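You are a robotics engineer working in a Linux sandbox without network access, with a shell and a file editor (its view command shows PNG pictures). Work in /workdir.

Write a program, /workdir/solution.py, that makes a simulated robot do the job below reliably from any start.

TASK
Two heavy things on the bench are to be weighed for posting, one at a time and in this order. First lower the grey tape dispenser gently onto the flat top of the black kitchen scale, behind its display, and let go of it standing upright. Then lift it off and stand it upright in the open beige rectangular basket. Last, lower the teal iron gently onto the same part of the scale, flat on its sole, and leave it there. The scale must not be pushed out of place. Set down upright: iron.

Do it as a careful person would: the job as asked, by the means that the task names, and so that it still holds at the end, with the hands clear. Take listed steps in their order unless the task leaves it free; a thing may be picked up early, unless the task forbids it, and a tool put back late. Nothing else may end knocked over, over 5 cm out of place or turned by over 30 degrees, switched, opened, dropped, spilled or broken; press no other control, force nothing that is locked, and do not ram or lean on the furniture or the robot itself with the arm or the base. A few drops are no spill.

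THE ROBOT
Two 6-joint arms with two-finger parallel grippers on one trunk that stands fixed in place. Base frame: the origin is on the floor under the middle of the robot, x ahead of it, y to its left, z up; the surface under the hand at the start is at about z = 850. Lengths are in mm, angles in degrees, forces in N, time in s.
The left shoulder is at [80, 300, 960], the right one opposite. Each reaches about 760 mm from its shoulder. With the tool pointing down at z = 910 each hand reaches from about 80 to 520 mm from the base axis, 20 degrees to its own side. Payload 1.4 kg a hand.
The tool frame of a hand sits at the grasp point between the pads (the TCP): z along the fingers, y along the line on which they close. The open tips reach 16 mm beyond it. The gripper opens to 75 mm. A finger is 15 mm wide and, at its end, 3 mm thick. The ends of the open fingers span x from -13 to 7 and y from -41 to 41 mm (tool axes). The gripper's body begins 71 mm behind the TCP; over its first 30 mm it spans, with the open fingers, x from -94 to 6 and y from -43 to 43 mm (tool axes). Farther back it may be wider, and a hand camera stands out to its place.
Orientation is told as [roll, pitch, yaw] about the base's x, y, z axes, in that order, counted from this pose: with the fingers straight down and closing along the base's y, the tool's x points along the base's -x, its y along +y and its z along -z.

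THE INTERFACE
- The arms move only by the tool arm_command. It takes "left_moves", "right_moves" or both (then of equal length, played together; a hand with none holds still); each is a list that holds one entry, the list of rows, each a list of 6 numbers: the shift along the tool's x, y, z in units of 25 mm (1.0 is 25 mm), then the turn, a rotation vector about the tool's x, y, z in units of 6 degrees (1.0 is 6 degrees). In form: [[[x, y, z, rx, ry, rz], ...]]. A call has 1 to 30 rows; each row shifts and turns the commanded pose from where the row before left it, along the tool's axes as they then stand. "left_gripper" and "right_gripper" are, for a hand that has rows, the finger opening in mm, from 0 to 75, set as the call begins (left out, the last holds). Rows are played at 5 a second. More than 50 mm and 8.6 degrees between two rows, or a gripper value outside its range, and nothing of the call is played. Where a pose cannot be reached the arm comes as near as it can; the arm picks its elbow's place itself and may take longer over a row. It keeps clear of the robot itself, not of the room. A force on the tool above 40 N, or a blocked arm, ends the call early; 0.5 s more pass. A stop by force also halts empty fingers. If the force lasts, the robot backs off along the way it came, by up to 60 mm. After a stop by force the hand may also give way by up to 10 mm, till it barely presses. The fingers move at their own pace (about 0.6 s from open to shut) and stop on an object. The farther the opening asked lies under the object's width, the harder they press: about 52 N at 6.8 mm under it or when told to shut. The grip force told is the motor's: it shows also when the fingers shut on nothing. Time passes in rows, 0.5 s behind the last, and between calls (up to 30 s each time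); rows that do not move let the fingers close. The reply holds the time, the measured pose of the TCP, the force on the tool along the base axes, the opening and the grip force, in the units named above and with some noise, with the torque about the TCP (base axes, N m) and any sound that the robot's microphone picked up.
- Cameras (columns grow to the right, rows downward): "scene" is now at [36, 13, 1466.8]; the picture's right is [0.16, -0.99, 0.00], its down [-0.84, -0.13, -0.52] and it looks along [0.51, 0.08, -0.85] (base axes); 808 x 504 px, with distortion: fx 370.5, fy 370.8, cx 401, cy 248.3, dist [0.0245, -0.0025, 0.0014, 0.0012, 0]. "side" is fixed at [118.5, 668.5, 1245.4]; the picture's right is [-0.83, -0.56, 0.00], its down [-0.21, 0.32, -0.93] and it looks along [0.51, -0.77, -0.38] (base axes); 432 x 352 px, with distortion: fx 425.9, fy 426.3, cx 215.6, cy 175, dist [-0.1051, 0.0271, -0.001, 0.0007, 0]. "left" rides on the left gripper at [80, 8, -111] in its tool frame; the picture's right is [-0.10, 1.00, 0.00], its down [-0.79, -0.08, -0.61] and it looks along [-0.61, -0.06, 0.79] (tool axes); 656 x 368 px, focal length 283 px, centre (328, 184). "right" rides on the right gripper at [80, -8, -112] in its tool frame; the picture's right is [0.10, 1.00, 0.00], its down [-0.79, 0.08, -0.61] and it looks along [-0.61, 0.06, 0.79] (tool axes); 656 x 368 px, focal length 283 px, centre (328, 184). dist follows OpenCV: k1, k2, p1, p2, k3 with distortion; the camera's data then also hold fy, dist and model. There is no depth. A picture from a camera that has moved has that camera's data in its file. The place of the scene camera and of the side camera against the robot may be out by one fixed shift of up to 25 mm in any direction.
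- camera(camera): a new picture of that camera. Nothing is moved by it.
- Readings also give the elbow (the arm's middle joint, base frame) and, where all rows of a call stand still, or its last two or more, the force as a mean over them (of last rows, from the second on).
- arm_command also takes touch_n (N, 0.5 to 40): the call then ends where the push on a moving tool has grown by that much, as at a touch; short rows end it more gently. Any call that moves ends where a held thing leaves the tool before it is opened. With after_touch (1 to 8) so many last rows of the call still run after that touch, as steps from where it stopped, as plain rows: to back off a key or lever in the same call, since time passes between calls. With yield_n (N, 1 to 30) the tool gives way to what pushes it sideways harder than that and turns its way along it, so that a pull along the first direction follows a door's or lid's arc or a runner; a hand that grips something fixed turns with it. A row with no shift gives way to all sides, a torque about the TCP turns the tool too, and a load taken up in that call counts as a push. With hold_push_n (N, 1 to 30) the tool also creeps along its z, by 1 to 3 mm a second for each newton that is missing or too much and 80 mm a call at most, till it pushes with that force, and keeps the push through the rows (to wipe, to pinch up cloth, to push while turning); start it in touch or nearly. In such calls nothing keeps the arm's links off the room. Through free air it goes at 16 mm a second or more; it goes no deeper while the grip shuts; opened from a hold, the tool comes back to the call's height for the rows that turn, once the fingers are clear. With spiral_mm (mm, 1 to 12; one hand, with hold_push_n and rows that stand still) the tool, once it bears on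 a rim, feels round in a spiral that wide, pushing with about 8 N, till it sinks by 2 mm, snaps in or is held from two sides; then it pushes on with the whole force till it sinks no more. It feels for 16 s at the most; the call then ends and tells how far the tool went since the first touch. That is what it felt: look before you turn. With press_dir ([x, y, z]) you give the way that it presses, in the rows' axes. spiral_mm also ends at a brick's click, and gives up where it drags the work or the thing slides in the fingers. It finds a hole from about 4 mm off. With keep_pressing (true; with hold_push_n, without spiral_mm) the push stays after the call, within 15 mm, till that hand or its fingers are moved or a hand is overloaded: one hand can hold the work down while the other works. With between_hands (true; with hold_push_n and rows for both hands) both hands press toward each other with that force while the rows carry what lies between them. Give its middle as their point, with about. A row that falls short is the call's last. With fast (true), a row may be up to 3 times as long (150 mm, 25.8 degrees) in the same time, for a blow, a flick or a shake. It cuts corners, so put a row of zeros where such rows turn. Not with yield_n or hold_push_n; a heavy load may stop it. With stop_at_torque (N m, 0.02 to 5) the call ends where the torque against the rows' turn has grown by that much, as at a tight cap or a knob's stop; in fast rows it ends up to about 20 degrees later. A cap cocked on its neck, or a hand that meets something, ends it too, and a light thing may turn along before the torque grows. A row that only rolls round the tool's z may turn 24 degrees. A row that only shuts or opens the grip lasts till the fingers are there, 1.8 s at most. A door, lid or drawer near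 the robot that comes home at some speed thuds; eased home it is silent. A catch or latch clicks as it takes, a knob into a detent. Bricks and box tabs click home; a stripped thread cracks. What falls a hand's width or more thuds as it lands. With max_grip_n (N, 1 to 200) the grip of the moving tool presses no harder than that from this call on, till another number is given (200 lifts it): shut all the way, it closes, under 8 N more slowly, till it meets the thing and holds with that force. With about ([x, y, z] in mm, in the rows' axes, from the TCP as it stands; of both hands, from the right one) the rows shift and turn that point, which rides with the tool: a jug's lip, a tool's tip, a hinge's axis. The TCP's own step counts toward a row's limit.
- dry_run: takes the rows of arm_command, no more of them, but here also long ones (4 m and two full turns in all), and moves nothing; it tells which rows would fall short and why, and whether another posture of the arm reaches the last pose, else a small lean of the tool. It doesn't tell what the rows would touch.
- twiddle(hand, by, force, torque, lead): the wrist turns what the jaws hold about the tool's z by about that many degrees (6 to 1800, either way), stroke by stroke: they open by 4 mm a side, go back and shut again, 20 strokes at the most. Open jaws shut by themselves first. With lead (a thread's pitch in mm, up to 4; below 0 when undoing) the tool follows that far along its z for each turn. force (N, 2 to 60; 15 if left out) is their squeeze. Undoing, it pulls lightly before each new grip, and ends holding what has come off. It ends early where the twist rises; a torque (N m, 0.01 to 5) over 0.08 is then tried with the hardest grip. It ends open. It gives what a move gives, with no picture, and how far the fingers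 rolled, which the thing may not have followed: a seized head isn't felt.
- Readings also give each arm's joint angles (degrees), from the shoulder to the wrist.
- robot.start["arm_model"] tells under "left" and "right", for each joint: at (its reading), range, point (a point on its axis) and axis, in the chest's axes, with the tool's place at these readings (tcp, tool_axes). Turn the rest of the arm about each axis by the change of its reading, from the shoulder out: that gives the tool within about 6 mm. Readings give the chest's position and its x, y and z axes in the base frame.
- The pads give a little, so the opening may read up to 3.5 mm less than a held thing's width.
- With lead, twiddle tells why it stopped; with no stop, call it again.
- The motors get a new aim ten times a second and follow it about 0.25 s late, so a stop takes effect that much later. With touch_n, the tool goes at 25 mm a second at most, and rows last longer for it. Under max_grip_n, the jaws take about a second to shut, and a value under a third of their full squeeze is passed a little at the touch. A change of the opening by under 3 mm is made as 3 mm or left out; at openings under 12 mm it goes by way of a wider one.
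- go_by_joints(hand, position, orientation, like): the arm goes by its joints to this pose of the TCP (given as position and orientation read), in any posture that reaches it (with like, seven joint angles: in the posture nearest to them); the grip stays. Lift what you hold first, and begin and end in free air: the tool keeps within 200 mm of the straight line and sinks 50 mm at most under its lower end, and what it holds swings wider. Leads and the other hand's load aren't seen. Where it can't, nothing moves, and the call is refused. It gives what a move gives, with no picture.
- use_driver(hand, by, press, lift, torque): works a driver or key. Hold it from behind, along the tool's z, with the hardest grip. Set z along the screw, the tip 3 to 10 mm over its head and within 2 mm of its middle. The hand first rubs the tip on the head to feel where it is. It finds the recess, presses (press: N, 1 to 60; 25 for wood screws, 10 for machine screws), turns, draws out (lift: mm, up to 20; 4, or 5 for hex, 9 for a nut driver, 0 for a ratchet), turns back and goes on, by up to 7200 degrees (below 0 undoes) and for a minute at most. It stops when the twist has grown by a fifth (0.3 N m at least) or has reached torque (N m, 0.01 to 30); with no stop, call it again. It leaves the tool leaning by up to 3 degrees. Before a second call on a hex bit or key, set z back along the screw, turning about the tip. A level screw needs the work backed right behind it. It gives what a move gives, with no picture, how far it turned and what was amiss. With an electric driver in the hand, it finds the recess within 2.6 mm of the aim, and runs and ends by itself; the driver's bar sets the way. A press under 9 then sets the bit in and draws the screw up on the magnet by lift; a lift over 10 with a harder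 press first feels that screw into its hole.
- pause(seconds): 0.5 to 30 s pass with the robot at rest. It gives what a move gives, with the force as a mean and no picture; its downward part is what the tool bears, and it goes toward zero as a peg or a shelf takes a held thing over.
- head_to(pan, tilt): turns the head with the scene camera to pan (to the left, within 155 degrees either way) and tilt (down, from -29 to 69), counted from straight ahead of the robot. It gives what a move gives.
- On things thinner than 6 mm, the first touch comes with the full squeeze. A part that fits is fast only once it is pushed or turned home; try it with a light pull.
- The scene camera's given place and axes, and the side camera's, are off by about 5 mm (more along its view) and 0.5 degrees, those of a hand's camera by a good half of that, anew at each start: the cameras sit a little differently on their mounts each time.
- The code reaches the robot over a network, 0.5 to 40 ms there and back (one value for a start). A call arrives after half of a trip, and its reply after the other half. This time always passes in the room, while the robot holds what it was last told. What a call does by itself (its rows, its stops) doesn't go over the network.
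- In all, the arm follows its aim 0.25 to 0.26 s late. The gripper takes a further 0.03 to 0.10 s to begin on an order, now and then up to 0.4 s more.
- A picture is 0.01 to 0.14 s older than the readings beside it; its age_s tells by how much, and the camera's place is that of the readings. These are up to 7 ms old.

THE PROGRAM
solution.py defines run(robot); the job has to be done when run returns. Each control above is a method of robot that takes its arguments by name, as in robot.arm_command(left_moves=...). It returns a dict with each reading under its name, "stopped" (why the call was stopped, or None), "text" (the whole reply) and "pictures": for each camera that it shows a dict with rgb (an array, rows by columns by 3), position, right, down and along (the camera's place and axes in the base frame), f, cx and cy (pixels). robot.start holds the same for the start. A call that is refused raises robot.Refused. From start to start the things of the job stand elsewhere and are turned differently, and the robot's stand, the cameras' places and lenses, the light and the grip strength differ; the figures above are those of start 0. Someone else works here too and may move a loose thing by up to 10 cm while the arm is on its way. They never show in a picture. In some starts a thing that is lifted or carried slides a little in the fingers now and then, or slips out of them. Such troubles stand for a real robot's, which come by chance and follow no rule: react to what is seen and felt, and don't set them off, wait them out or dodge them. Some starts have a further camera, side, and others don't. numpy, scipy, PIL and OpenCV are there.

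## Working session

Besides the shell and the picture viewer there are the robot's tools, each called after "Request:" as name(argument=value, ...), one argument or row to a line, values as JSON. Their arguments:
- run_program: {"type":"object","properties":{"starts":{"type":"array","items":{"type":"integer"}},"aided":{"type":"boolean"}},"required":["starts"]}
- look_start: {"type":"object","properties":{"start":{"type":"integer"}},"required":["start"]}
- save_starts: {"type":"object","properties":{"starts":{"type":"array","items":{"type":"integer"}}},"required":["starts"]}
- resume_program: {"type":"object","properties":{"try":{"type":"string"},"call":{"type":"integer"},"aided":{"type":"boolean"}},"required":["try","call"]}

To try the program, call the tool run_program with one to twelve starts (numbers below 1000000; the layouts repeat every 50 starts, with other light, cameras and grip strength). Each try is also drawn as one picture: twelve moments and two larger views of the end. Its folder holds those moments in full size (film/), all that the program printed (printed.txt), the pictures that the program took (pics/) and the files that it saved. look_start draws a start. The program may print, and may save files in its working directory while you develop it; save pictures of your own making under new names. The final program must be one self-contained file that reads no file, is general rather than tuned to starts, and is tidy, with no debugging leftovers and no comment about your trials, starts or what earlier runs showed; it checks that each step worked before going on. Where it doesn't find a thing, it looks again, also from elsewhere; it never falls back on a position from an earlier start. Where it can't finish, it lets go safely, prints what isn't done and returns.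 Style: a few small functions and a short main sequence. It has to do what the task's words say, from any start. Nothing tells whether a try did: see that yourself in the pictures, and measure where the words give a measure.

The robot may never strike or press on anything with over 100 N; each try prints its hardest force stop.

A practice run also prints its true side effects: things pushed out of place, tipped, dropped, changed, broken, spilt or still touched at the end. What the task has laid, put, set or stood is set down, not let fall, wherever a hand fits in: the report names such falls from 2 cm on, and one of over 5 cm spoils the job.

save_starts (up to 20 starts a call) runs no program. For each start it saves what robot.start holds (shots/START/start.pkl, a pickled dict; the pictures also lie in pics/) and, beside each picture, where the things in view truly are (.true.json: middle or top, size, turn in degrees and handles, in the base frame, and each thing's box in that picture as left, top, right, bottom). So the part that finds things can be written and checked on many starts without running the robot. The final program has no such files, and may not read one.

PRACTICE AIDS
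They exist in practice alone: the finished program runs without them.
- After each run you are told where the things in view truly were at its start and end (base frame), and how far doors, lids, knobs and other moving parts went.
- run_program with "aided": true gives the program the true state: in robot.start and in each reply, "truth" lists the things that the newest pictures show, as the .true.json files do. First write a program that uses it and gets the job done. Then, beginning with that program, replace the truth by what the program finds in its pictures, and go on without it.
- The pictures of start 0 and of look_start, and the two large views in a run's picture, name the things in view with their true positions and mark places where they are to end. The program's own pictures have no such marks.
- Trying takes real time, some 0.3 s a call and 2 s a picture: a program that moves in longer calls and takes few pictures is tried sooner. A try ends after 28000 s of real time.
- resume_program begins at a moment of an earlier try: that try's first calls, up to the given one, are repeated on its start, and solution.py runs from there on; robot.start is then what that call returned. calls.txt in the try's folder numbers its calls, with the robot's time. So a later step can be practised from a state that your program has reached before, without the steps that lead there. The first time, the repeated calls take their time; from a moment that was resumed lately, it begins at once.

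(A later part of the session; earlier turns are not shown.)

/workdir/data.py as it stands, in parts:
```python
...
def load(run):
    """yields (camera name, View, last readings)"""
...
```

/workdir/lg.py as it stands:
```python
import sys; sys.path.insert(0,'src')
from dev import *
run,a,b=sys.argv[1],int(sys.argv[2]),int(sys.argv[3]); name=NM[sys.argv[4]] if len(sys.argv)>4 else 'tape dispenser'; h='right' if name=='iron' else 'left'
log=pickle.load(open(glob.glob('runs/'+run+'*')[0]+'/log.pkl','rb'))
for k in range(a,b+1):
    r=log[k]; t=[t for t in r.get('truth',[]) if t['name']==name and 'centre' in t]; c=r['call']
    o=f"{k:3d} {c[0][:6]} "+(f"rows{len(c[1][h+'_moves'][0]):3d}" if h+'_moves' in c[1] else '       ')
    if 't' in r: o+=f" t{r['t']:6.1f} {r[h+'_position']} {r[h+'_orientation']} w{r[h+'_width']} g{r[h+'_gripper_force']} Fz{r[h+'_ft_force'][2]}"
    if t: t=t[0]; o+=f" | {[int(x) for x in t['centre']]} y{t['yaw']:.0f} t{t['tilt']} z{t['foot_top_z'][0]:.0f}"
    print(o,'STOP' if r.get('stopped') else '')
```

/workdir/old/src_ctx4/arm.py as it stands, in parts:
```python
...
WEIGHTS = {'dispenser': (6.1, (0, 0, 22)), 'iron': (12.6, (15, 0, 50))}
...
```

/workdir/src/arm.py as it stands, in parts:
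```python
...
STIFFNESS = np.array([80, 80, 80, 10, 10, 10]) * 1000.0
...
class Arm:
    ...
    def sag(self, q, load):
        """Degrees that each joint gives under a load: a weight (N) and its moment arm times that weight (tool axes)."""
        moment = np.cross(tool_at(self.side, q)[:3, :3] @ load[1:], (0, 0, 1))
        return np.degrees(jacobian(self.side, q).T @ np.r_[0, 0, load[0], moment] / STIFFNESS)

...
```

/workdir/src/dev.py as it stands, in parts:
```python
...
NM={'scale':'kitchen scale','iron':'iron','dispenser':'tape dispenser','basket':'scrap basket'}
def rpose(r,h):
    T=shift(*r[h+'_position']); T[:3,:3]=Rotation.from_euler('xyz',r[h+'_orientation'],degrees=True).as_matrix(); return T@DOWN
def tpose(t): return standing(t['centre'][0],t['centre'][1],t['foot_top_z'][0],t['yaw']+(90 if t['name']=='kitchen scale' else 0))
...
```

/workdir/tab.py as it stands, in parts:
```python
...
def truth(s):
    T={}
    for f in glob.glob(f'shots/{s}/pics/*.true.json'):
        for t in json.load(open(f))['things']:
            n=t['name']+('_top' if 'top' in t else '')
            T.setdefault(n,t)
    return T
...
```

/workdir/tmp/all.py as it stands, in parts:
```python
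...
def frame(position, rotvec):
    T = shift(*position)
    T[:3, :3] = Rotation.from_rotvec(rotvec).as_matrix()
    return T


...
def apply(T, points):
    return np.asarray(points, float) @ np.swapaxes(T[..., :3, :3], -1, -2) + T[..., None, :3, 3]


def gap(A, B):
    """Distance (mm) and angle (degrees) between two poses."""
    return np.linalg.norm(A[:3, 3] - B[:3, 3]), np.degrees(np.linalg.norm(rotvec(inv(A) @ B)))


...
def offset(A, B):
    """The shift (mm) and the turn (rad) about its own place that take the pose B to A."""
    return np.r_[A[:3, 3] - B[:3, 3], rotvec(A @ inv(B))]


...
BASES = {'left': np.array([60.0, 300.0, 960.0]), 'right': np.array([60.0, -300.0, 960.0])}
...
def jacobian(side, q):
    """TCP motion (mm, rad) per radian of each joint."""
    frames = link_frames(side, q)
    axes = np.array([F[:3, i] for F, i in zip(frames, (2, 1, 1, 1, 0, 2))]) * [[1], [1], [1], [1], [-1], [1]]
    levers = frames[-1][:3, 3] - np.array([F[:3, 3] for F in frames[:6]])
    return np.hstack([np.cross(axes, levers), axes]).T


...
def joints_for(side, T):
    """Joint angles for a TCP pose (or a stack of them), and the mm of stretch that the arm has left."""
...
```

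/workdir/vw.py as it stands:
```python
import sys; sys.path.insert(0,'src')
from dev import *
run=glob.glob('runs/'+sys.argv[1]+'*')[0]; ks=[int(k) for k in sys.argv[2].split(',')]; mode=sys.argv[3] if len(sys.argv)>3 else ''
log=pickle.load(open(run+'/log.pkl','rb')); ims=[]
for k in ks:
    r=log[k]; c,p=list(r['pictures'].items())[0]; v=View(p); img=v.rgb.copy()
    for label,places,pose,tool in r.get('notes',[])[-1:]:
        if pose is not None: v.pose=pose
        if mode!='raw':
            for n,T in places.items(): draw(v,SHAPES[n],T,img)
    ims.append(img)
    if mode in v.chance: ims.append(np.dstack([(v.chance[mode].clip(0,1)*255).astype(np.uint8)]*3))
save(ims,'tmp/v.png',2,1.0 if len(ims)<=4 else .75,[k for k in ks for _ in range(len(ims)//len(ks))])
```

```bash
cd /workdir && python lg.py 025_start12 76 112 | cut -c1-170; python vw.py 025_start12 79,82,107,110
```

```text
 76 camera         | [475, -155, 904] y120 t0 z868 
 77 arm_co rows  5 t 201.1 [461.6, -128.3, 933.8] [0.7, -65.5, -61.7] w18.7 g50.4 Fz-3.7 | [474, -155, 904] y120 t0 z868 
 78 arm_co rows 10 t 203.7 [461.0, -126.8, 957.3] [-1.0, -64.2, -59.7] w18.7 g49.3 Fz-6.1 | [473, -154, 926] y120 t1 z888 
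 79 camera         | [473, -154, 926] y120 t1 z888 
 80 arm_co rows 24 t 210.3 [673.4, -0.2, 940.7] [-6.6, -64.0, -32.4] w18.7 g49.9 Fz-3.5 | [694, -21, 910] y142 t4 z870 STOP
 81 go_by_         t 211.1 [673.0, 0.3, 938.9] [-7.0, -63.8, -32.0] w18.7 g50.2 Fz-6.0 | [693, -21, 907] y142 t4 z867 
 82 camera         | [693, -21, 907] y142 t4 z867 
 83 arm_co rows  5 t 213.9 [665.9, 4.1, 925.2] [-7.1, -60.6, -31.7] w18.7 g50.5 Fz-1.2 | [686, -17, 896] y143 t4 z856 STOP
 84 go_by_         t 214.7 [667.3, 4.2, 927.4] [-7.0, -61.0, -31.8] w18.7 g50.2 Fz-7.2 | [687, -17, 896] y143 t4 z856 
 85 arm_co rows  9 t 217.1 [668.4, 2.8, 925.6] [-6.8, -61.9, -32.0] w18.7 g50.3 Fz-6.5 | [689, -18, 895] y143 t4 z856 
 86 arm_co rows 11 t 219.8 [668.0, 3.7, 922.3] [-6.0, -61.5, -32.9] w18.7 g50.1 Fz-0.3 | [689, -18, 894] y143 t4 z856 
 87 arm_co rows  3 t 221.0 [668.1, 3.8, 922.2] [-5.4, -61.6, -33.7] w18.7 g50.0 Fz-0.1 | [689, -18, 894] y142 t3 z856 
 88 arm_co rows  3 t 222.9 [667.9, 3.7, 921.8] [-4.7, -61.5, -34.2] w74.8 g0.0 Fz0.1 | [688, -19, 892] y142 t0 z856 
 89 arm_co rows 19 t 227.3 [577.7, 75.9, 982.5] [-4.9, -61.5, -34.0] w74.8 g0.0 Fz0.9 | [688, -19, 892] y142 t0 z856 
 90 arm_co rows 11 t 230.1 [577.1, 74.9, 1051.1] [-4.3, -61.6, -34.7] w74.8 g0.0 Fz-2.5 | [688, -19, 892] y142 t0 z856 
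 91 arm_co rows 28 t 236.4 [244.8, 515.4, 1082.0] [0.2, -19.5, 49.3] w74.8 g0.2 Fz-4.4 | [688, -19, 892] y142 t0 z856 
 92 go_by_         t 237.1 [247.2, 517.6, 1079.9] [0.0, -19.4, 49.8] w74.8 g0.0 Fz-3.9 | [688, -19, 892] y142 t0 z856 
 93 head_t         t 238.2 [247.2, 517.7, 1079.9] [0.0, -19.4, 49.8] w74.8 g0.1 Fz-2.7 | [688, -19, 892] y142 t0 z856 
 94 camera         | [688, -19, 892] y142 t0 z856 
 95 arm_co rows 27 t 246.8 [522.8, 109.8, 1023.2] [1.4, -65.6, -38.3] w74.8 g0.1 Fz-0.7 | [688, -19, 892] y142 t0 z856 
 96 camera         | [688, -19, 892] y142 t0 z856 
 97 arm_co rows  9 t 249.5 [571.8, 72.1, 991.3] [1.3, -64.9, -38.1] w74.8 g0.1 Fz-0.1 | [688, -19, 892] y142 t0 z856 
 98 camera         | [688, -19, 892] y142 t0 z856 
 99 arm_co rows 12 t 252.8 [572.8, 69.7, 972.0] [0.6, -65.0, -38.9] w74.8 g0.1 Fz-0.5 | [688, -19, 892] y142 t0 z856 
100 camera         | [688, -19, 892] y142 t0 z856 
101 arm_co rows 12 t 256.1 [632.0, 28.7, 966.3] [1.0, -49.2, -38.8] w74.8 g0.2 Fz0.4 | [688, -19, 892] y142 t0 z856 
102 camera         | [688, -19, 892] y142 t0 z856 
103 arm_co rows 19 t 260.8 [669.6, -1.2, 919.4] [0.9, -64.7, -39.0] w74.8 g0.1 Fz-0.5 | [688, -19, 892] y142 t0 z856 
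104 arm_co rows  7 t 262.7 [667.6, -2.2, 918.0] [0.4, -64.6, -38.6] w74.8 g0.0 Fz-0.7 | [688, -19, 892] y142 t0 z856 
105 arm_co rows  7 t 264.7 [667.6, -0.9, 921.5] [1.2, -64.7, -39.7] w74.8 g0.1 Fz-0.4 | [688, -19, 892] y142 t0 z856 
106 arm_co rows  3 t 266.2 [667.6, -1.0, 921.2] [1.1, -64.7, -39.4] w18.9 g50.0 Fz-0.3 | [688, -19, 892] y142 t0 z856 
107 camera         | [688, -19, 892] y142 t0 z856 
108 arm_co rows  5 t 269.1 [667.7, -2.2, 921.2] [1.2, -65.0, -39.5] w18.9 g50.0 Fz0.8 | [688, -19, 892] y142 t0 z856 STOP
109 go_by_         t 269.9 [669.0, -2.5, 923.6] [1.4, -65.5, -39.8] w18.9 g50.0 Fz-6.5 | [689, -19, 892] y142 t0 z856 
110 camera         | [689, -19, 892] y142 t0 z856 
111 arm_co rows  5 t 272.2 [668.8, -3.1, 924.5] [1.5, -65.6, -39.9] w18.9 g50.2 Fz-5.7 | [689, -19, 892] y142 t0 z856 
112 arm_co rows  8 t 274.8 [661.7, 2.0, 922.1] [-0.3, -62.3, -37.8] w18.7 g49.4 Fz-0.3 | [682, -15, 892] y143 t1 z856 STOP
```

View /workdir/tmp/v.png

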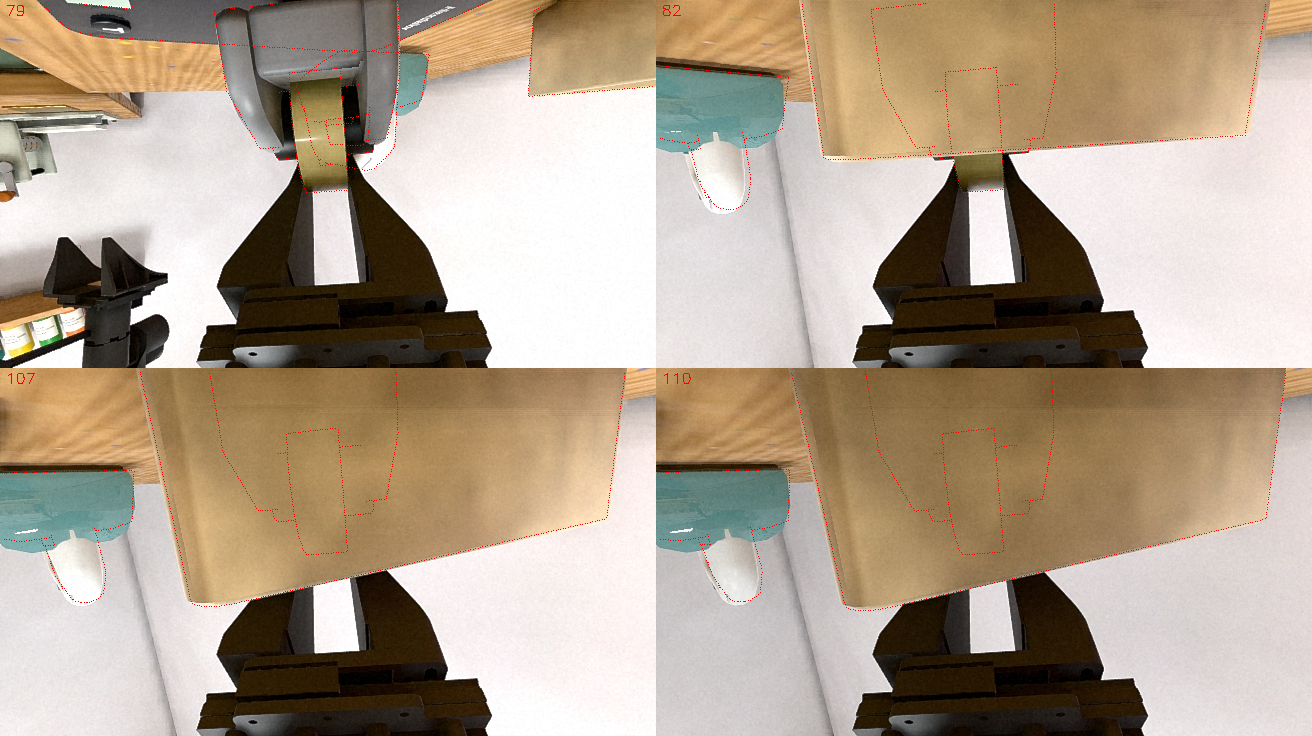

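```bash
cd /workdir && cat lj.py; python lj.py 025_start12 77 84 left;  python lj.py 025_start12 105 112 left; python - <<'E'
import pickle
log=pickle.load(open('runs/025_start12/log.pkl','rb'))
for k in (80,81,108): print(k,log[k]['text'][:700].replace('\n',' | '),'\n')
E
```

```text
import sys; sys.path.insert(0,'src')
from dev import *
from arm import STIFFNESS
run,a,b,h=sys.argv[1],int(sys.argv[2]),int(sys.argv[3]),sys.argv[4]
log=pickle.load(open(glob.glob('runs/'+run+'*')[0]+'/log.pkl','rb'))
aim=rpose(log[0],h)
np.set_printoptions(precision=2,suppress=True,linewidth=220,floatmode='fixed',sign=' ')
for k,r in enumerate(log[1:],1):
    c=r['call']
    if h+'_moves' in c[1]:
        before=aim
        for row in c[1][h+'_moves'][0]: aim=aim@frame(np.array(row[:3])*25,np.radians(np.array(row[3:])*6))
        last=aim
        if r['stopped']: aim=rpose(r,h)
    if c[0]=='go_by_joints' and c[1]['hand']==h: aim=rpose({h+'_position':c[1]['position'],h+'_orientation':c[1]['orientation']},h)
    if a<=k<=b:
        if 't' in r:
            q=joints_for(h,rpose(r,h))[0]; qa=joints_for(h,aim)[0]
            print(k,len(c[1].get(h+'_moves',[[]])[0]),'q',q,'aim-q',qa-q,'aim',aim[:3,3].round(),'lag',np.round(gap(aim,rpose(r,h)),1), ('was',before[:3,3].round(),last[:3,3].round(),np.round(gap(last,before),1)) if r['stopped'] else '')
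        elif h in r['pictures']:
            v=View(r['pictures'][h]); M=inv(rpose(log[0],h))@View(log[0]['pictures'][h]).told; print(k,'cam q',joints_for(h,v.told@inv(M))[0])
77 5 q [-42.83  33.01  95.75 -13.15 -16.43   8.04] aim-q [-0.14 -2.92 -1.67 -7.58 -0.70 -0.09] aim [ 475.00 -145.00 1003.00] lag [ 72.80  12.20] 
78 10 q [-42.80  31.05  92.02  -6.12 -16.17   7.57] aim-q [-0.08 -3.00 -2.49 -7.08 -0.72 -0.00] aim [ 475.00 -143.00 1032.00] lag [ 78.00  12.60] 
79 cam q [-42.92  30.82  92.31  -6.26 -15.96   7.48]
80 24 q [-22.66  56.50  51.72   8.62 -15.33   4.41] aim-q [ 0.00  0.00  0.00  0.00  0.00  0.00] aim [673.00  -0.00 941.00] lag [ 0.00  0.00] ('was', array([ 475.00, -143.00, 1032.00]), array([ 699.00,  -11.00, 1096.00]), array([ 267.90,   24.70]))
81 0 q [-22.61  56.52  51.95   8.56 -15.40   4.28] aim-q [-0.05 -3.06 -2.30 -7.73 -0.75  0.01] aim [ 691.00  -10.00 1021.00] lag [ 84.50  13.10] 
82 cam q [-22.68  56.20  52.42   8.39 -15.23   4.25]
83 5 q [-22.67  56.70  52.31  11.26 -14.93   4.57] aim-q [ 0.00  0.00  0.00  0.00  0.00  0.00] aim [ 666.00    4.00  925.00] lag [ 0.00  0.00] ('was', array([ 691.00,  -10.00, 1021.00]), array([ 690.00,  -10.00, 1020.00]), array([ 1.50,  0.20]))
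84 0 q [-22.60  56.73  52.04  11.11 -15.01   4.60] aim-q [-0.07 -3.02 -1.75 -7.23 -0.81 -0.18] aim [ 685.00   -7.00 1001.00] lag [ 76.80  12.00] 
105 7 q [-23.53  54.80  59.78   1.47 -13.39   7.03] aim-q [-0.11 -0.19  0.03 -0.46  0.24 -0.22] aim [668.00  -2.00 925.00] lag [ 3.70  0.60] 
106 3 q [-23.58  54.80  59.86   1.37 -13.17   6.87] aim-q [-0.06 -0.19 -0.05 -0.35  0.02 -0.06] aim [668.00  -2.00 925.00] lag [ 4.00  0.60] 
107 cam q [-23.64  54.61  60.17   1.19 -13.03   6.82]
108 5 q [-23.68  54.81  60.09   0.82 -13.11   6.79] aim-q [ 0.00  0.00  0.00  0.00  0.00  0.00] aim [668.00  -2.00 921.00] lag [ 0.00  0.00] ('was', array([668.00,  -2.00, 925.00]), array([ 686.00,  -12.00, 1006.00]), array([ 83.20,  12.90]))
109 0 q [-23.62  54.81  59.93   0.47 -13.30   6.82] aim-q [-0.06 -3.02 -1.92 -7.63 -0.44 -0.01] aim [ 687.00  -13.00 1002.00] lag [ 81.40  12.60] 
110 cam q [-23.71  54.47  60.53   0.15 -13.06   6.73]
111 5 q [-23.68  54.72  59.98   0.41 -13.24   6.81] aim-q [-0.02 -3.21 -1.62 -7.99 -0.44 -0.04] aim [ 687.00  -13.00 1004.00] lag [ 82.40  12.80] 
112 8 q [-23.63  54.18  58.91   5.39 -12.82   6.70] aim-q [ 0.00  0.00  0.00  0.00  0.00  0.00] aim [ 662.00    2.00  922.00] lag [ 0.00  0.00] ('was', array([ 687.00,  -13.00, 1004.00]), array([ 685.00,  -12.00, 1024.00]), array([ 19.50,   0.50]))
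80 t: 210.3 | left_position: [673.4, -0.2, 940.7] | left_orientation: [-6.6, -64.0, -32.4] | left_ft_force: [1.4, -0.4, -3.5] | left_moment: [0.06, -0.01, -0.03] | left_width: 18.7 | left_gripper_force: 49.9 | left_joint angles: [22.6, 56.5, 0.0, 51.8, 8.6, 74.6, -4.4] | left_elbow: [282.0, 207.9, 1105.8] | right_position: [249.8, -520.1, 1080.4] | right_orientation: [-0.2, -20.0, -50.2] | right_ft_force: [-1.1, 1.6, -1.3] | right_moment: [0.0, -0.04, 0.01] | right_width: 75.0 | right_gripper_force: 0.0 | right_joint angles: [-49.1, -0.6, 0.0, 81.7, 78.9, 90.5, 1.0] | right_elbow: [71.0, -312.9, 1224.1] | left joints allow a turn about the tool's z of: [110.0, -120.0] | chest position: [0.2, -0.1, 960.0] | chest axes: [[1.0, 0.0, - 

81 t: 211.1 | left_position: [673.0, 0.3, 938.9] | left_orientation: [-7.0, -63.8, -32.0] | left_ft_force: [1.2, -0.5, -6.0] | left_moment: [0.2, 0.14, 0.02] | left_width: 18.7 | left_gripper_force: 50.2 | left_joint angles: [22.6, 56.5, 0.0, 51.8, 8.7, 74.6, -4.3] | left_elbow: [282.0, 207.9, 1105.8] | right_position: [249.8, -520.1, 1080.5] | right_orientation: [-0.2, -20.0, -50.2] | right_ft_force: [-0.5, 1.3, -1.2] | right_moment: [-0.02, -0.05, -0.01] | right_width: 75.0 | right_gripper_force: 0.1 | right_joint angles: [-49.1, -0.6, 0.0, 81.7, 78.9, 90.5, 1.0] | right_elbow: [71.0, -312.9, 1224.1] | chest position: [0.1, -0.1, 960.0] | chest axes: [[1.0, 0.0, -0.0001], [0.0, 1.0, 0.0], [0.0001, 0.0, 1.0]] | head pan, tilt: [-5 

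108 t: 269.1 | left_position: [667.7, -2.2, 921.2] | left_orientation: [1.2, -65.0, -39.5] | left_ft_force: [3.1, -1.9, 0.8] | left_moment: [0.15, 0.25, -0.08] | left_width: 18.9 | left_gripper_force: 50.0 | left_joint angles: [23.7, 54.8, 0.0, 60.1, 0.8, 76.9, -6.8] | left_elbow: [275.9, 204.9, 1111.9] | right_position: [250.1, -520.6, 1080.6] | right_orientation: [-0.2, -20.0, -50.2] | right_ft_force: [-0.6, 1.0, -1.4] | right_moment: [-0.03, -0.04, -0.02] | right_width: 75.0 | right_gripper_force: 0.2 | right_joint angles: [-49.1, -0.6, 0.0, 81.5, 79.0, 90.5, 1.0] | right_elbow: [71.0, -312.9, 1224.1] | left joints allow a turn about the tool's z of: [110.0, -120.0] | chest position: [0.1, -0.1, 960.0] | chest axes: [[1.0, 0.0, - 
```

```bash
cd /workdir && cat lag2.py; python - <<'E'
import pickle
log=pickle.load(open('runs/025_start12/log.pkl','rb'))
for k in (80,83,108,112): print(k,log[k]['text'][-600:].replace('\n',' | '),'\n')
E
```

```text
import sys; sys.path.insert(0,'src')
from dev import *
from arm import STIFFNESS
for run,h,ks,W in (('020_start3','left',(87,129,131,170,210,212),6.1),('020_start0','left',(74,76,77,117,119,120),6.1),('020_start0','right',(142,143,150,187,192,193,194),12.6),('020_start58','right',(109,),12.6)):
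    log=pickle.load(open('runs/'+run+'/log.pkl','rb')); aim=rpose(log[0],h)
    for k,r in enumerate(log[1:],1):
        c=r['call']
        if c[0]=='go_by_joints' and c[1]['hand']==h: aim=rpose({h+'_position':c[1]['position'],h+'_orientation':c[1]['orientation']},h)
        if h+'_moves' in c[1]:
            for row in c[1][h+'_moves'][0]: aim=aim@frame(np.array(row[:3])*25,np.radians(np.array(row[3:])*6))
            m=rpose(r,h)
            if r['stopped']: aim=m
            if k in ks:
                q=joints_for(h,m)[0]; J=jacobian(h,q); C=J@np.diag(1/STIFFNESS)@J.T
                print(run[4:],k,'lag',(aim-m)[:3,3],round(gap(aim,m)[0],1),'F',r[h+'_ft_force'],'M',r[h+'_moment'],'sag',(C[:3,2]*W).round(0),'maxC',np.linalg.eigvalsh(C[:3,:3]).max().round(1),'dq',joints_for(h,aim)[0]-q)
80 8] | right_position: [249.8, -520.1, 1080.4] | right_orientation: [-0.2, -20.0, -50.2] | right_ft_force: [-1.1, 1.6, -1.3] | right_moment: [0.0, -0.04, 0.01] | right_width: 75.0 | right_gripper_force: 0.0 | right_joint angles: [-49.1, -0.6, 0.0, 81.7, 78.9, 90.5, 1.0] | right_elbow: [71.0, -312.9, 1224.1] | left joints allow a turn about the tool's z of: [110.0, -120.0] | chest position: [0.2, -0.1, 960.0] | chest axes: [[1.0, 0.0, -0.0002], [0.0, 1.0, 0.0], [0.0002, 0.0, 1.0]] | head pan, tilt: [-5.0, 50.0] | stops so far: 1 | stopped in row 24 (left hand): the arm was blocked; the commanded pose is now the measured one 

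83 , 1105.2] | right_position: [249.8, -520.1, 1080.5] | right_orientation: [-0.2, -20.0, -50.2] | right_ft_force: [-1.1, 0.8, -0.5] | right_moment: [0.01, 0.0, -0.01] | right_width: 75.0 | right_gripper_force: 0.1 | right_joint angles: [-49.1, -0.6, 0.0, 81.7, 78.9, 90.5, 1.0] | right_elbow: [71.0, -312.9, 1224.1] | left joints allow a turn about the tool's z of: [110.0, -120.0] | chest position: [-0.0, -0.1, 960.0] | chest axes: [[1.0, 0.0, 0.0], [0.0, 1.0, 0.0], [0.0, 0.0, 1.0]] | head pan, tilt: [-5.0, 50.0] | stops so far: 2 | stopped in row 5 (left hand): the arm was blocked; the commanded pose is now the measured one 

108  | right_position: [250.1, -520.6, 1080.6] | right_orientation: [-0.2, -20.0, -50.2] | right_ft_force: [-0.6, 1.0, -1.4] | right_moment: [-0.03, -0.04, -0.02] | right_width: 75.0 | right_gripper_force: 0.2 | right_joint angles: [-49.1, -0.6, 0.0, 81.5, 79.0, 90.5, 1.0] | right_elbow: [71.0, -312.9, 1224.1] | left joints allow a turn about the tool's z of: [110.0, -120.0] | chest position: [0.1, -0.1, 960.0] | chest axes: [[1.0, 0.0, -0.0001], [0.0, 1.0, 0.0], [0.0001, 0.0, 1.0]] | head pan, tilt: [-5.0, 50.0] | stops so far: 3 | stopped in row 5 (left hand): the arm was blocked; the commanded pose is now the measured one 

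112 .1] | right_position: [250.1, -520.7, 1080.8] | right_orientation: [-0.2, -20.1, -50.2] | right_ft_force: [0.8, -0.7, -0.6] | right_moment: [0.01, 0.02, 0.0] | right_width: 75.0 | right_gripper_force: 0.0 | right_joint angles: [-49.1, -0.6, 0.0, 81.5, 79.0, 90.5, 1.0] | right_elbow: [71.0, -312.9, 1224.1] | left joints allow a turn about the tool's z of: [110.0, -120.0] | chest position: [-0.1, -0.1, 960.0] | chest axes: [[1.0, 0.0, 0.0001], [0.0, 1.0, 0.0], [-0.0001, 0.0, 1.0]] | head pan, tilt: [-5.0, 50.0] | stops so far: 4 | stopped in row 8 (left hand): the arm was blocked; the commanded pose is now the measured one 
```

```bash
cd /workdir && cat > lag3.py <<'E'
import sys; sys.path.insert(0,'src')
from dev import *
from arm import STIFFNESS
rows=[]
for run in sorted(glob.glob('runs/02[0-9]*')):
  log=pickle.load(open(run+'/log.pkl','rb'))
  for h in BASES:
    aim=rpose(log[0],h); prev=aim; truth={}
    for k,r in enumerate(log[1:],1):
        c=r['call']; truth.update({t['name']:t for t in r.get('truth',[]) if 'centre' in t})
        if c[0]=='go_by_joints' and c[1]['hand']==h: aim=rpose({h+'_position':c[1]['position'],h+'_orientation':c[1]['orientation']},h)
        if h+'_moves' in c[1]:
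            a0=aim
            for row in c[1][h+'_moves'][0]: aim=aim@frame(np.array(row[:3])*25,np.radians(np.array(row[3:])*6))
            m=rpose(r,h); w=r[h+'_width']; st=r['stopped']
            if 10<w<70 and not (st and 'blocked' not in st):
                name='iron' if h=='right' else 'dispenser'; W,com=WEIGHTS[name]
                if st:
                    m=a0 if gap(a0,prev)[0]<10 else prev
                    if gap(a0,prev)[0]>10 and gap(a0,aim)[0]>3: m=None
                if m is not None:
                    q=joints_for(h,m)[0]; J=jacobian(h,q); C=J@np.diag(1/STIFFNESS)@J.T
                    e=offset(aim,m); sag=C[:,2]*W
                    t=truth.get(NM[name]); Tt=tpose(t); arm=apply(Tt,[com])[0]-m[:3,3]
                    sag2=C@np.r_[0,0,W,np.cross(arm,(0,0,W))]
                    rows.append((run[5:],k,h[0],bool(st),np.linalg.norm(e[:3]),np.degrees(np.linalg.norm(e[3:])),np.linalg.norm(sag[:3]),np.linalg.norm(sag2[:3]),np.linalg.norm((e-sag)[:3]),np.linalg.norm((e-sag2)[:3]),np.degrees(np.linalg.norm((e-sag2)[3:])),w,t['foot_top_z'][0],r[h+'_ft_force'][2],joints_for(h,aim)[0]-q))
            if st: aim=rpose(r,h)
        if 't' in r: prev=rpose(r,h)
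pickle.dump(rows,open('tmp/lag.pkl','wb'))
f=lambda r: print(f'{r[0]:12s}{r[1]:4d}{r[2]} {"STOP" if r[3] else "    "} lag{r[4]:4.0f}/{r[5]:4.1f} sag{r[6]:4.0f}/{r[7]:4.0f} rest{r[8]:4.0f}/{r[9]:4.0f}/{r[10]:4.1f} w{r[11]:.0f} z{r[12]:.0f} F{r[13]:5.1f}',r[14])
L=[r for r in rows if r[2]=='l']
for r in sorted(L,key=lambda r:-r[4])[:36]: f(r)
print()
for r in sorted([r for r in rows if r[2]=='r'],key=lambda r:-r[4])[:10]: f(r)
E
python lag3.py
```

```text
Traceback (most recent call last):
  File "/workdir/lag3.py", line 24, in <module>
    t=truth.get(NM[name]); Tt=tpose(t); arm=apply(Tt,[com])[0]-m[:3,3]
                              ~~~~~^^^
  File "/workdir/src/dev.py", line 7, in tpose
    def tpose(t): return standing(t['centre'][0],t['centre'][1],t['foot_top_z'][0],t['yaw']+(90 if t['name']=='kitchen scale' else 0))
                                  ~^^^^^^^^^^
TypeError: 'NoneType' object is not subscriptable
```

```bash
cd /workdir && sed -i "s/if 10<w<70 and not/if truth and 10<w<70 and NM['iron'] in truth and not/; s/aim=rpose(log\[0\],h); prev=aim; truth={}/aim=rpose(log[0],h); prev=aim; truth={t['name']:t for t in log[0].get('truth',[]) if 'centre' in t}/" lag3.py && python lag3.py
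```

```text
020_start0    77l      lag  93/13.3 sag  71/  73 rest  24/  22/ 1.7 w58 z926 F -7.7 [ 0.  -4.1 -2.8 -6.6  0.2  0.3]
025_start12  136l      lag  92/13.5 sag  75/  80 rest  19/  15/ 1.0 w19 z860 F -8.0 [-0.1 -3.5 -2.8 -7.1 -0.7  0.2]
020_start0   120l      lag  91/14.1 sag  70/  73 rest  23/  21/ 2.4 w58 z929 F -5.9 [-0.2 -4.1 -1.8 -8.2  0.5 -0.1]
020_start0    76l      lag  90/13.6 sag  71/  73 rest  22/  19/ 1.8 w58 z925 F -5.8 [-0.1 -4.  -2.1 -7.7  1.   0.5]
025_start7    72l      lag  90/13.9 sag  78/  82 rest  15/  12/ 0.9 w19 z920 F -6.4 [ 0.  -3.5 -1.9 -8.5  0.9 -0. ]
025_start12  208l      lag  89/13.3 sag  72/  78 rest  19/  15/ 1.0 w19 z864 F -9.1 [-0.1 -3.5 -2.6 -7.2 -0.3  0.1]
025_start12  234l      lag  89/13.4 sag  73/  78 rest  18/  14/ 0.9 w19 z861 F -6.2 [-0.  -3.6 -2.1 -7.6 -0.6  0.1]
020_start0   119l      lag  89/13.7 sag  70/  73 rest  21/  19/ 2.0 w58 z927 F -4.7 [-0.2 -4.  -1.7 -8.1  1.   0.3]
020_start0    74l      lag  88/13.7 sag  70/  73 rest  21/  19/ 2.0 w58 z920 F -5.1 [ 0.1 -4.  -1.7 -7.8  1.4 -0.1]
025_start12  270l      lag  88/13.4 sag  73/  79 rest  17/  13/ 0.8 w19 z862 F -8.1 [ 0.1 -3.5 -2.2 -7.6 -0.6  0.2]
025_start7    71l      lag  88/13.9 sag  78/  82 rest  13/  11/ 1.0 w19 z921 F -5.8 [ 0.  -3.5 -1.5 -8.9  0.8  0. ]
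025_start12  142l      lag  87/13.1 sag  73/  78 rest  16/  13/ 0.7 w19 z866 F -7.8 [-0.1 -3.4 -2.5 -7.2 -0.6 -0. ]
025_start12  202l      lag  86/13.0 sag  74/  80 rest  14/  11/ 0.5 w19 z866 F -7.1 [-0.1 -3.3 -2.4 -7.3 -0.7  0. ]
025_start12  240l      lag  86/13.1 sag  71/  77 rest  17/  13/ 0.8 w19 z866 F -6.1 [-0.  -3.4 -2.3 -7.4 -0.6 -0.1]
025_start7    70l      lag  86/13.6 sag  78/  81 rest  11/   9/ 0.7 w19 z922 F -7.7 [ 0.1 -3.2 -1.9 -8.5  0.5  0. ]
025_start7    67l      lag  85/13.7 sag  78/  82 rest  10/   8/ 0.8 w19 z920 F -4.9 [-0.1 -3.  -2.  -8.7  1.1  0.2]
020_start0   117l      lag  85/13.1 sag  67/  70 rest  21/  18/ 1.8 w58 z923 F -4.8 [ 0.1 -4.  -1.7 -7.3  1.3 -0. ]
025_start7    73l      lag  83/13.2 sag  75/  78 rest  10/   8/ 0.8 w19 z886 F -5.4 [ 0.2 -2.8 -2.4 -8.   0.9 -0.1]
025_start12  272l      lag  83/13.2 sag  73/  79 rest  12/   9/ 0.6 w19 z865 F -6.0 [-0.1 -3.  -2.  -8.1 -0.4  0.1]
025_start12  108l STOP lag  83/12.9 sag  76/  81 rest  10/   8/ 0.2 w19 z856 F  0.8 [-0.  -3.2 -1.7 -7.9 -0.6  0.1]
025_start12  146l      lag  83/13.0 sag  75/  80 rest  10/   7/ 0.4 w19 z861 F -6.6 [ 0.  -3.  -2.1 -8.  -0.7 -0.1]
025_start12   83l STOP lag  83/12.9 sag  74/  78 rest  11/   9/ 0.7 w19 z856 F -1.2 [-0.1 -3.3 -1.7 -7.9 -0.7 -0.1]
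025_start12  273l      lag  83/13.2 sag  73/  79 rest  12/   9/ 0.6 w19 z865 F -6.9 [ 0.1 -3.1 -1.8 -8.2 -0.3 -0. ]
025_start12  111l      lag  82/12.8 sag  76/  82 rest   9/   8/ 0.1 w19 z856 F -5.7 [-0.  -3.2 -1.6 -8.  -0.4 -0. ]
020_start3   131l      lag  82/12.6 sag  65/  67 rest  20/  19/ 1.6 w58 z925 F -5.9 [ 0.3 -4.3 -1.4 -7.  -0.2  0.4]
025_start12  172l      lag  82/12.5 sag  76/  81 rest   9/   8/ 0.2 w19 z856 F -4.6 [-0.1 -3.2 -1.8 -7.5 -0.4  0. ]
025_start12  145l      lag  82/13.0 sag  74/  80 rest   9/   6/ 0.3 w19 z861 F -7.8 [-0.  -2.7 -2.3 -7.9 -0.7 -0. ]
020_start3   212l      lag  81/12.5 sag  66/  68 rest  18/  17/ 1.3 w58 z929 F -4.8 [ 0.3 -3.9 -1.7 -6.9 -0.4  0.4]
025_start12  176l      lag  80/12.5 sag  74/  79 rest   9/   7/ 0.1 w19 z856 F -4.8 [-0.  -3.1 -1.7 -7.7 -0.5 -0. ]
025_start12  243l      lag  80/12.7 sag  73/  78 rest   9/   6/ 0.2 w19 z863 F -6.8 [-0.1 -2.6 -2.4 -7.7 -0.4 -0. ]
025_start12  269l      lag  80/12.6 sag  74/  79 rest   9/   7/ 0.1 w19 z856 F -4.8 [-0.2 -2.8 -2.  -7.8 -0.2  0. ]
025_start7    74l      lag  80/12.7 sag  74/  77 rest   8/   7/ 0.8 w19 z859 F -6.4 [ 0.  -3.  -1.8 -7.9  1.2  0. ]
025_start12  135l      lag  80/12.5 sag  75/  81 rest   7/   7/ 0.3 w19 z856 F -7.6 [-0.1 -2.9 -1.9 -7.7 -0.2 -0.1]
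025_start12  141l      lag  80/12.3 sag  73/  79 rest   9/   7/ 0.3 w19 z856 F -6.1 [-0.1 -3.1 -2.  -7.2 -0.4  0. ]
020_start3    87l      lag  80/12.3 sag  66/  67 rest  17/  16/ 1.4 w58 z923 F -5.7 [ 0.2 -4.1 -1.3 -6.9 -0.4  0.3]
020_start3   170l      lag  79/12.4 sag  66/  68 rest  16/  15/ 1.3 w58 z920 F -5.3 [ 0.3 -3.7 -1.7 -7.  -0.5  0.3]

020_start0   148r STOP lag 122/26.5 sag 106/  88 rest  53/  54/11.8 w28 z868 F -3.4 [ -1.3 -14.1  10.2 -22.2   6.3   0.6]
020_start0   143r      lag 116/18.1 sag 106/ 104 rest  20/  21/ 0.9 w28 z884 F-15.2 [ 0.2 -6.1 -3.5 -8.6  5.7  2.1]
020_start0   193r      lag  97/16.1 sag  87/  84 rest  18/  19/ 1.7 w28 z875 F-14.7 [ 0.  -6.1 -2.7 -6.2  6.8  0.8]
020_start0   142r      lag  96/16.5 sag 107/ 103 rest  16/  14/ 1.8 w29 z849 F -9.8 [ 0.3 -4.8 -2.3 -8.8  6.   1.2]
020_start58  109r      lag  95/17.5 sag  82/  88 rest  18/  17/ 0.7 w29 z871 F-14.5 [ 0.1 -4.8 -3.7 -8.9  1.  -0.4]
020_start0   150r      lag  94/17.2 sag 107/ 103 rest 201/ 197/35.8 w28 z868 F  9.2 [-0.1  3.9  3.7  9.3 -4.2 -1.7]
020_start0   192r      lag  94/15.7 sag  87/  84 rest  15/  16/ 1.6 w28 z868 F-14.6 [ 0.1 -5.7 -2.8 -6.   6.7  0.7]
025_start7    99r      lag  89/15.3 sag  87/  85 rest  15/  16/ 1.2 w28 z873 F -7.9 [-0.  -4.9 -3.5 -6.5  3.3  0.8]
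020_start0   194r      lag  88/15.6 sag  88/  85 rest  12/  12/ 1.6 w28 z868 F -8.7 [ 0.1 -5.4 -2.1 -6.7  6.8  0.2]
020_start0   187r      lag  88/15.0 sag  86/  83 rest  12/  12/ 1.4 w28 z868 F-10.0 [-0.  -4.7 -3.4 -5.   7.3  0.2]
```

```bash
cd /workdir && cat > lj2.py <<'E'
# per call: joint change, the aim's last rows against the reached joints
import sys; sys.path.insert(0,'src')
from dev import *
run,a,b,h=sys.argv[1],int(sys.argv[2]),int(sys.argv[3]),sys.argv[4]
log=pickle.load(open(glob.glob('runs/'+run+'*')[0]+'/log.pkl','rb'))
aim=rpose(log[0],h); q0=None
np.set_printoptions(precision=2,suppress=True,linewidth=220,floatmode='fixed',sign=' ')
for k,r in enumerate(log[1:],1):
    c=r['call']; aims=[aim]
    if h+'_moves' in c[1]:
        for row in c[1][h+'_moves'][0]: aim=aim@frame(np.array(row[:3])*25,np.radians(np.array(row[3:])*6)); aims.append(aim)
    if c[0]=='go_by_joints' and c[1]['hand']==h: aim=rpose({h+'_position':c[1]['position'],h+'_orientation':c[1]['orientation']},h); aims=[aim,aim]
    if 't' in r:
        q=joints_for(h,rpose(r,h))[0]
        if a<=k<=b and len(aims)>1:
            qa=[joints_for(h,x)[0][1:4] for x in aims]
            print(k,c[0][:3],len(aims)-1,'dq',(q-q0)[1:4],'aim0-q0',qa[0]-q0[1:4],'peak-q',qa[-2]-q[1:4],'last-q',qa[-1]-q[1:4],'z',r[h+'_position'][2],'STOP' if r['stopped'] else '')
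        q0=q
E
python lj2.py 025_start12 133 146 left; python lj2.py 025_start12 199 210 left;  python lj2.py 025_start12 76 84 left; python lj2.py 025_start7 62 76 left
```

```text
133 arm 3 dq [-0.02  0.04 -0.03] aim0-q0 [ 0.13 -0.10  0.13] peak-q [ 0.15 -0.13  0.16] last-q [ 0.15 -0.13  0.16] z 921.4 
135 arm 5 dq [-0.15 -0.13 -0.21] aim0-q0 [ 0.15 -0.13  0.16] peak-q [-1.80 -2.49 -7.29] last-q [-2.88 -1.91 -7.71] z 924.9 
136 arm 8 dq [-0.73 -0.63  2.23] aim0-q0 [-2.88 -1.91 -7.71] peak-q [-4.40 -3.24 -6.72] last-q [-3.51 -2.82 -7.14] z 930.3 
138 arm 7 dq [ 0.06 -0.21  2.51] aim0-q0 [-3.51 -2.82 -7.14] peak-q [ -4.60  -2.74 -11.70] last-q [ -3.59  -2.15 -11.40] z 922.6 STOP
139 go_ 1 dq [-0.18  0.08 -0.41] aim0-q0 [-2.96 -2.04 -7.66] peak-q [-2.77 -2.12 -7.25] last-q [-2.77 -2.12 -7.25] z 925.4 
141 arm 5 dq [-0.06  0.23 -0.47] aim0-q0 [-2.77 -2.12 -7.25] peak-q [-2.71 -2.35 -6.78] last-q [-3.07 -1.98 -7.21] z 925.9 
142 arm 8 dq [-0.78 -1.54  3.11] aim0-q0 [-3.07 -1.98 -7.21] peak-q [-4.24 -2.94 -6.73] last-q [-3.35 -2.53 -7.15] z 936.1 
144 arm 8 dq [-0.02  1.92 -4.66] aim0-q0 [-3.35 -2.53 -7.15] peak-q [-1.77 -1.65 -8.28] last-q [-2.45 -2.07 -7.97] z 937.4 
145 arm 7 dq [ 0.33  0.17 -0.03] aim0-q0 [-2.45 -2.07 -7.97] peak-q [-1.74 -2.21 -8.07] last-q [-2.71 -2.32 -7.91] z 932.3 
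146 arm 7 dq [ 0.27 -0.36  0.10] aim0-q0 [-2.71 -2.32 -7.91] peak-q [-1.98 -2.51 -7.93] last-q [-2.98 -2.09 -7.96] z 931.7 
199 arm 3 dq [ 0.02  0.00 -0.03] aim0-q0 [-0.12  0.39 -0.45] peak-q [-0.15  0.39 -0.42] last-q [-0.15  0.39 -0.42] z 921.2 
201 arm 5 dq [-0.15 -0.10 -0.25] aim0-q0 [-0.15  0.39 -0.42] peak-q [-2.52 -2.07 -7.73] last-q [-2.98 -1.59 -7.93] z 924.5 
202 arm 8 dq [-0.99 -0.93  2.06] aim0-q0 [-2.98 -1.59 -7.93] peak-q [-4.17 -2.83 -6.95] last-q [-3.29 -2.42 -7.25] z 935.5 
204 arm 7 dq [ 0.01  1.24  1.10] aim0-q0 [-3.29 -2.42 -7.25] peak-q [ -4.59  -1.52 -10.42] last-q [ -3.71  -1.93 -10.11] z 922.2 STOP
205 go_ 1 dq [-0.13 -0.04 -0.14] aim0-q0 [-2.91 -2.04 -7.75] peak-q [-2.78 -2.00 -7.61] last-q [-2.78 -2.00 -7.61] z 924.4 
207 arm 5 dq [-0.04  0.16 -0.41] aim0-q0 [-2.78 -2.00 -7.61] peak-q [-2.74 -2.15 -7.20] last-q [-3.00 -1.86 -7.60] z 925.1 
208 arm 8 dq [-0.68 -1.21  2.50] aim0-q0 [-3.00 -1.86 -7.60] peak-q [-4.38 -2.96 -6.82] last-q [-3.50 -2.55 -7.25] z 933.5 
210 arm 7 dq [ 0.17  1.25 -0.03] aim0-q0 [-3.50 -2.55 -7.25] peak-q [ -2.93  -2.15 -10.76] last-q [ -2.96  -2.30 -10.46] z 922.2 STOP
77 arm 5 dq [-0.04 -0.08 -0.36] aim0-q0 [-0.27  0.05 -0.03] peak-q [-3.63 -1.87 -7.15] last-q [-2.92 -1.67 -7.58] z 933.8 
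78 arm 10 dq [-1.96 -3.73  7.03] aim0-q0 [-2.92 -1.67 -7.58] peak-q [-3.81 -2.87 -6.66] last-q [-3.00 -2.49 -7.08] z 957.3 
80 arm 24 dq [ 25.45 -40.29  14.74] aim0-q0 [-3.00 -2.49 -7.08] peak-q [ -6.69  -2.56 -16.95] last-q [ -5.77  -2.99 -16.64] z 940.7 STOP
81 go_ 1 dq [ 0.02  0.23 -0.06] aim0-q0 [-3.03 -2.07 -7.79] peak-q [-3.06 -2.30 -7.73] last-q [-3.06 -2.30 -7.73] z 938.9 
83 arm 5 dq [ 0.18  0.36  2.71] aim0-q0 [-3.06 -2.30 -7.73] peak-q [ -3.23  -2.66 -10.43] last-q [ -3.47  -2.10 -10.60] z 925.2 STOP
84 go_ 1 dq [ 0.03 -0.27 -0.16] aim0-q0 [-2.98 -2.02 -7.39] peak-q [-3.02 -1.75 -7.23] last-q [-3.02 -1.75 -7.23] z 927.4 
63 arm 5 dq [-0.49  0.93 -0.72] aim0-q0 [-0.52  0.89 -1.12] peak-q [-3.01 -1.27 -0.99] last-q [-2.08 -1.50 -0.56] z 946.4 
64 arm 10 dq [ 0.18 -5.15  6.24] aim0-q0 [-2.08 -1.50 -0.56] peak-q [-3.31 -1.18 -0.67] last-q [-2.56 -0.81 -0.97] z 973.6 
66 arm 24 dq [-19.19  31.26 -64.83] aim0-q0 [-2.56 -0.81 -0.97] peak-q [-2.78 -2.20 -7.61] last-q [-2.34 -1.82 -7.31] z 998.7 
67 arm 24 dq [ 22.02 -26.51  -7.52] aim0-q0 [-2.34 -1.82 -7.31] peak-q [-2.06 -1.61 -9.02] last-q [-2.97 -2.03 -8.72] z 988.4 
70 arm 7 dq [ 0.43 -1.46  1.56] aim0-q0 [-2.97 -2.03 -8.72] peak-q [-2.20 -2.30 -8.24] last-q [-3.17 -1.88 -8.55] z 989.3 
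71 arm 7 dq [ 0.01 -0.13  0.30] aim0-q0 [-3.17 -1.88 -8.55] peak-q [-3.63 -1.12 -8.85] last-q [-3.46 -1.54 -8.91] z 989.0 
72 arm 7 dq [-0.10  0.67 -0.53] aim0-q0 [-3.46 -1.54 -8.91] peak-q [-4.44 -1.28 -8.77] last-q [-3.54 -1.87 -8.47] z 986.8 
73 arm 16 dq [ 3.40 -3.14  6.29] aim0-q0 [-3.54 -1.87 -8.47] peak-q [-1.88 -2.82 -7.68] last-q [-2.79 -2.40 -7.99] z 949.9 
74 arm 11 dq [ 5.73 -7.06  5.46] aim0-q0 [-2.79 -2.40 -7.99] peak-q [-2.04 -2.34 -7.63] last-q [-2.96 -1.76 -7.94] z 919.4 
75 arm 12 dq [-0.05  2.05 -3.59] aim0-q0 [-2.96 -1.76 -7.94] peak-q [-1.26 -0.85 -7.80] last-q [-2.17 -1.28 -7.50] z 916.3 
76 arm 11 dq [ 0.33  0.30 -0.54] aim0-q0 [-2.17 -1.28 -7.50] peak-q [ 1.46  0.91  0.46] last-q [ 0.18  0.31  0.52] z 912.0 
```

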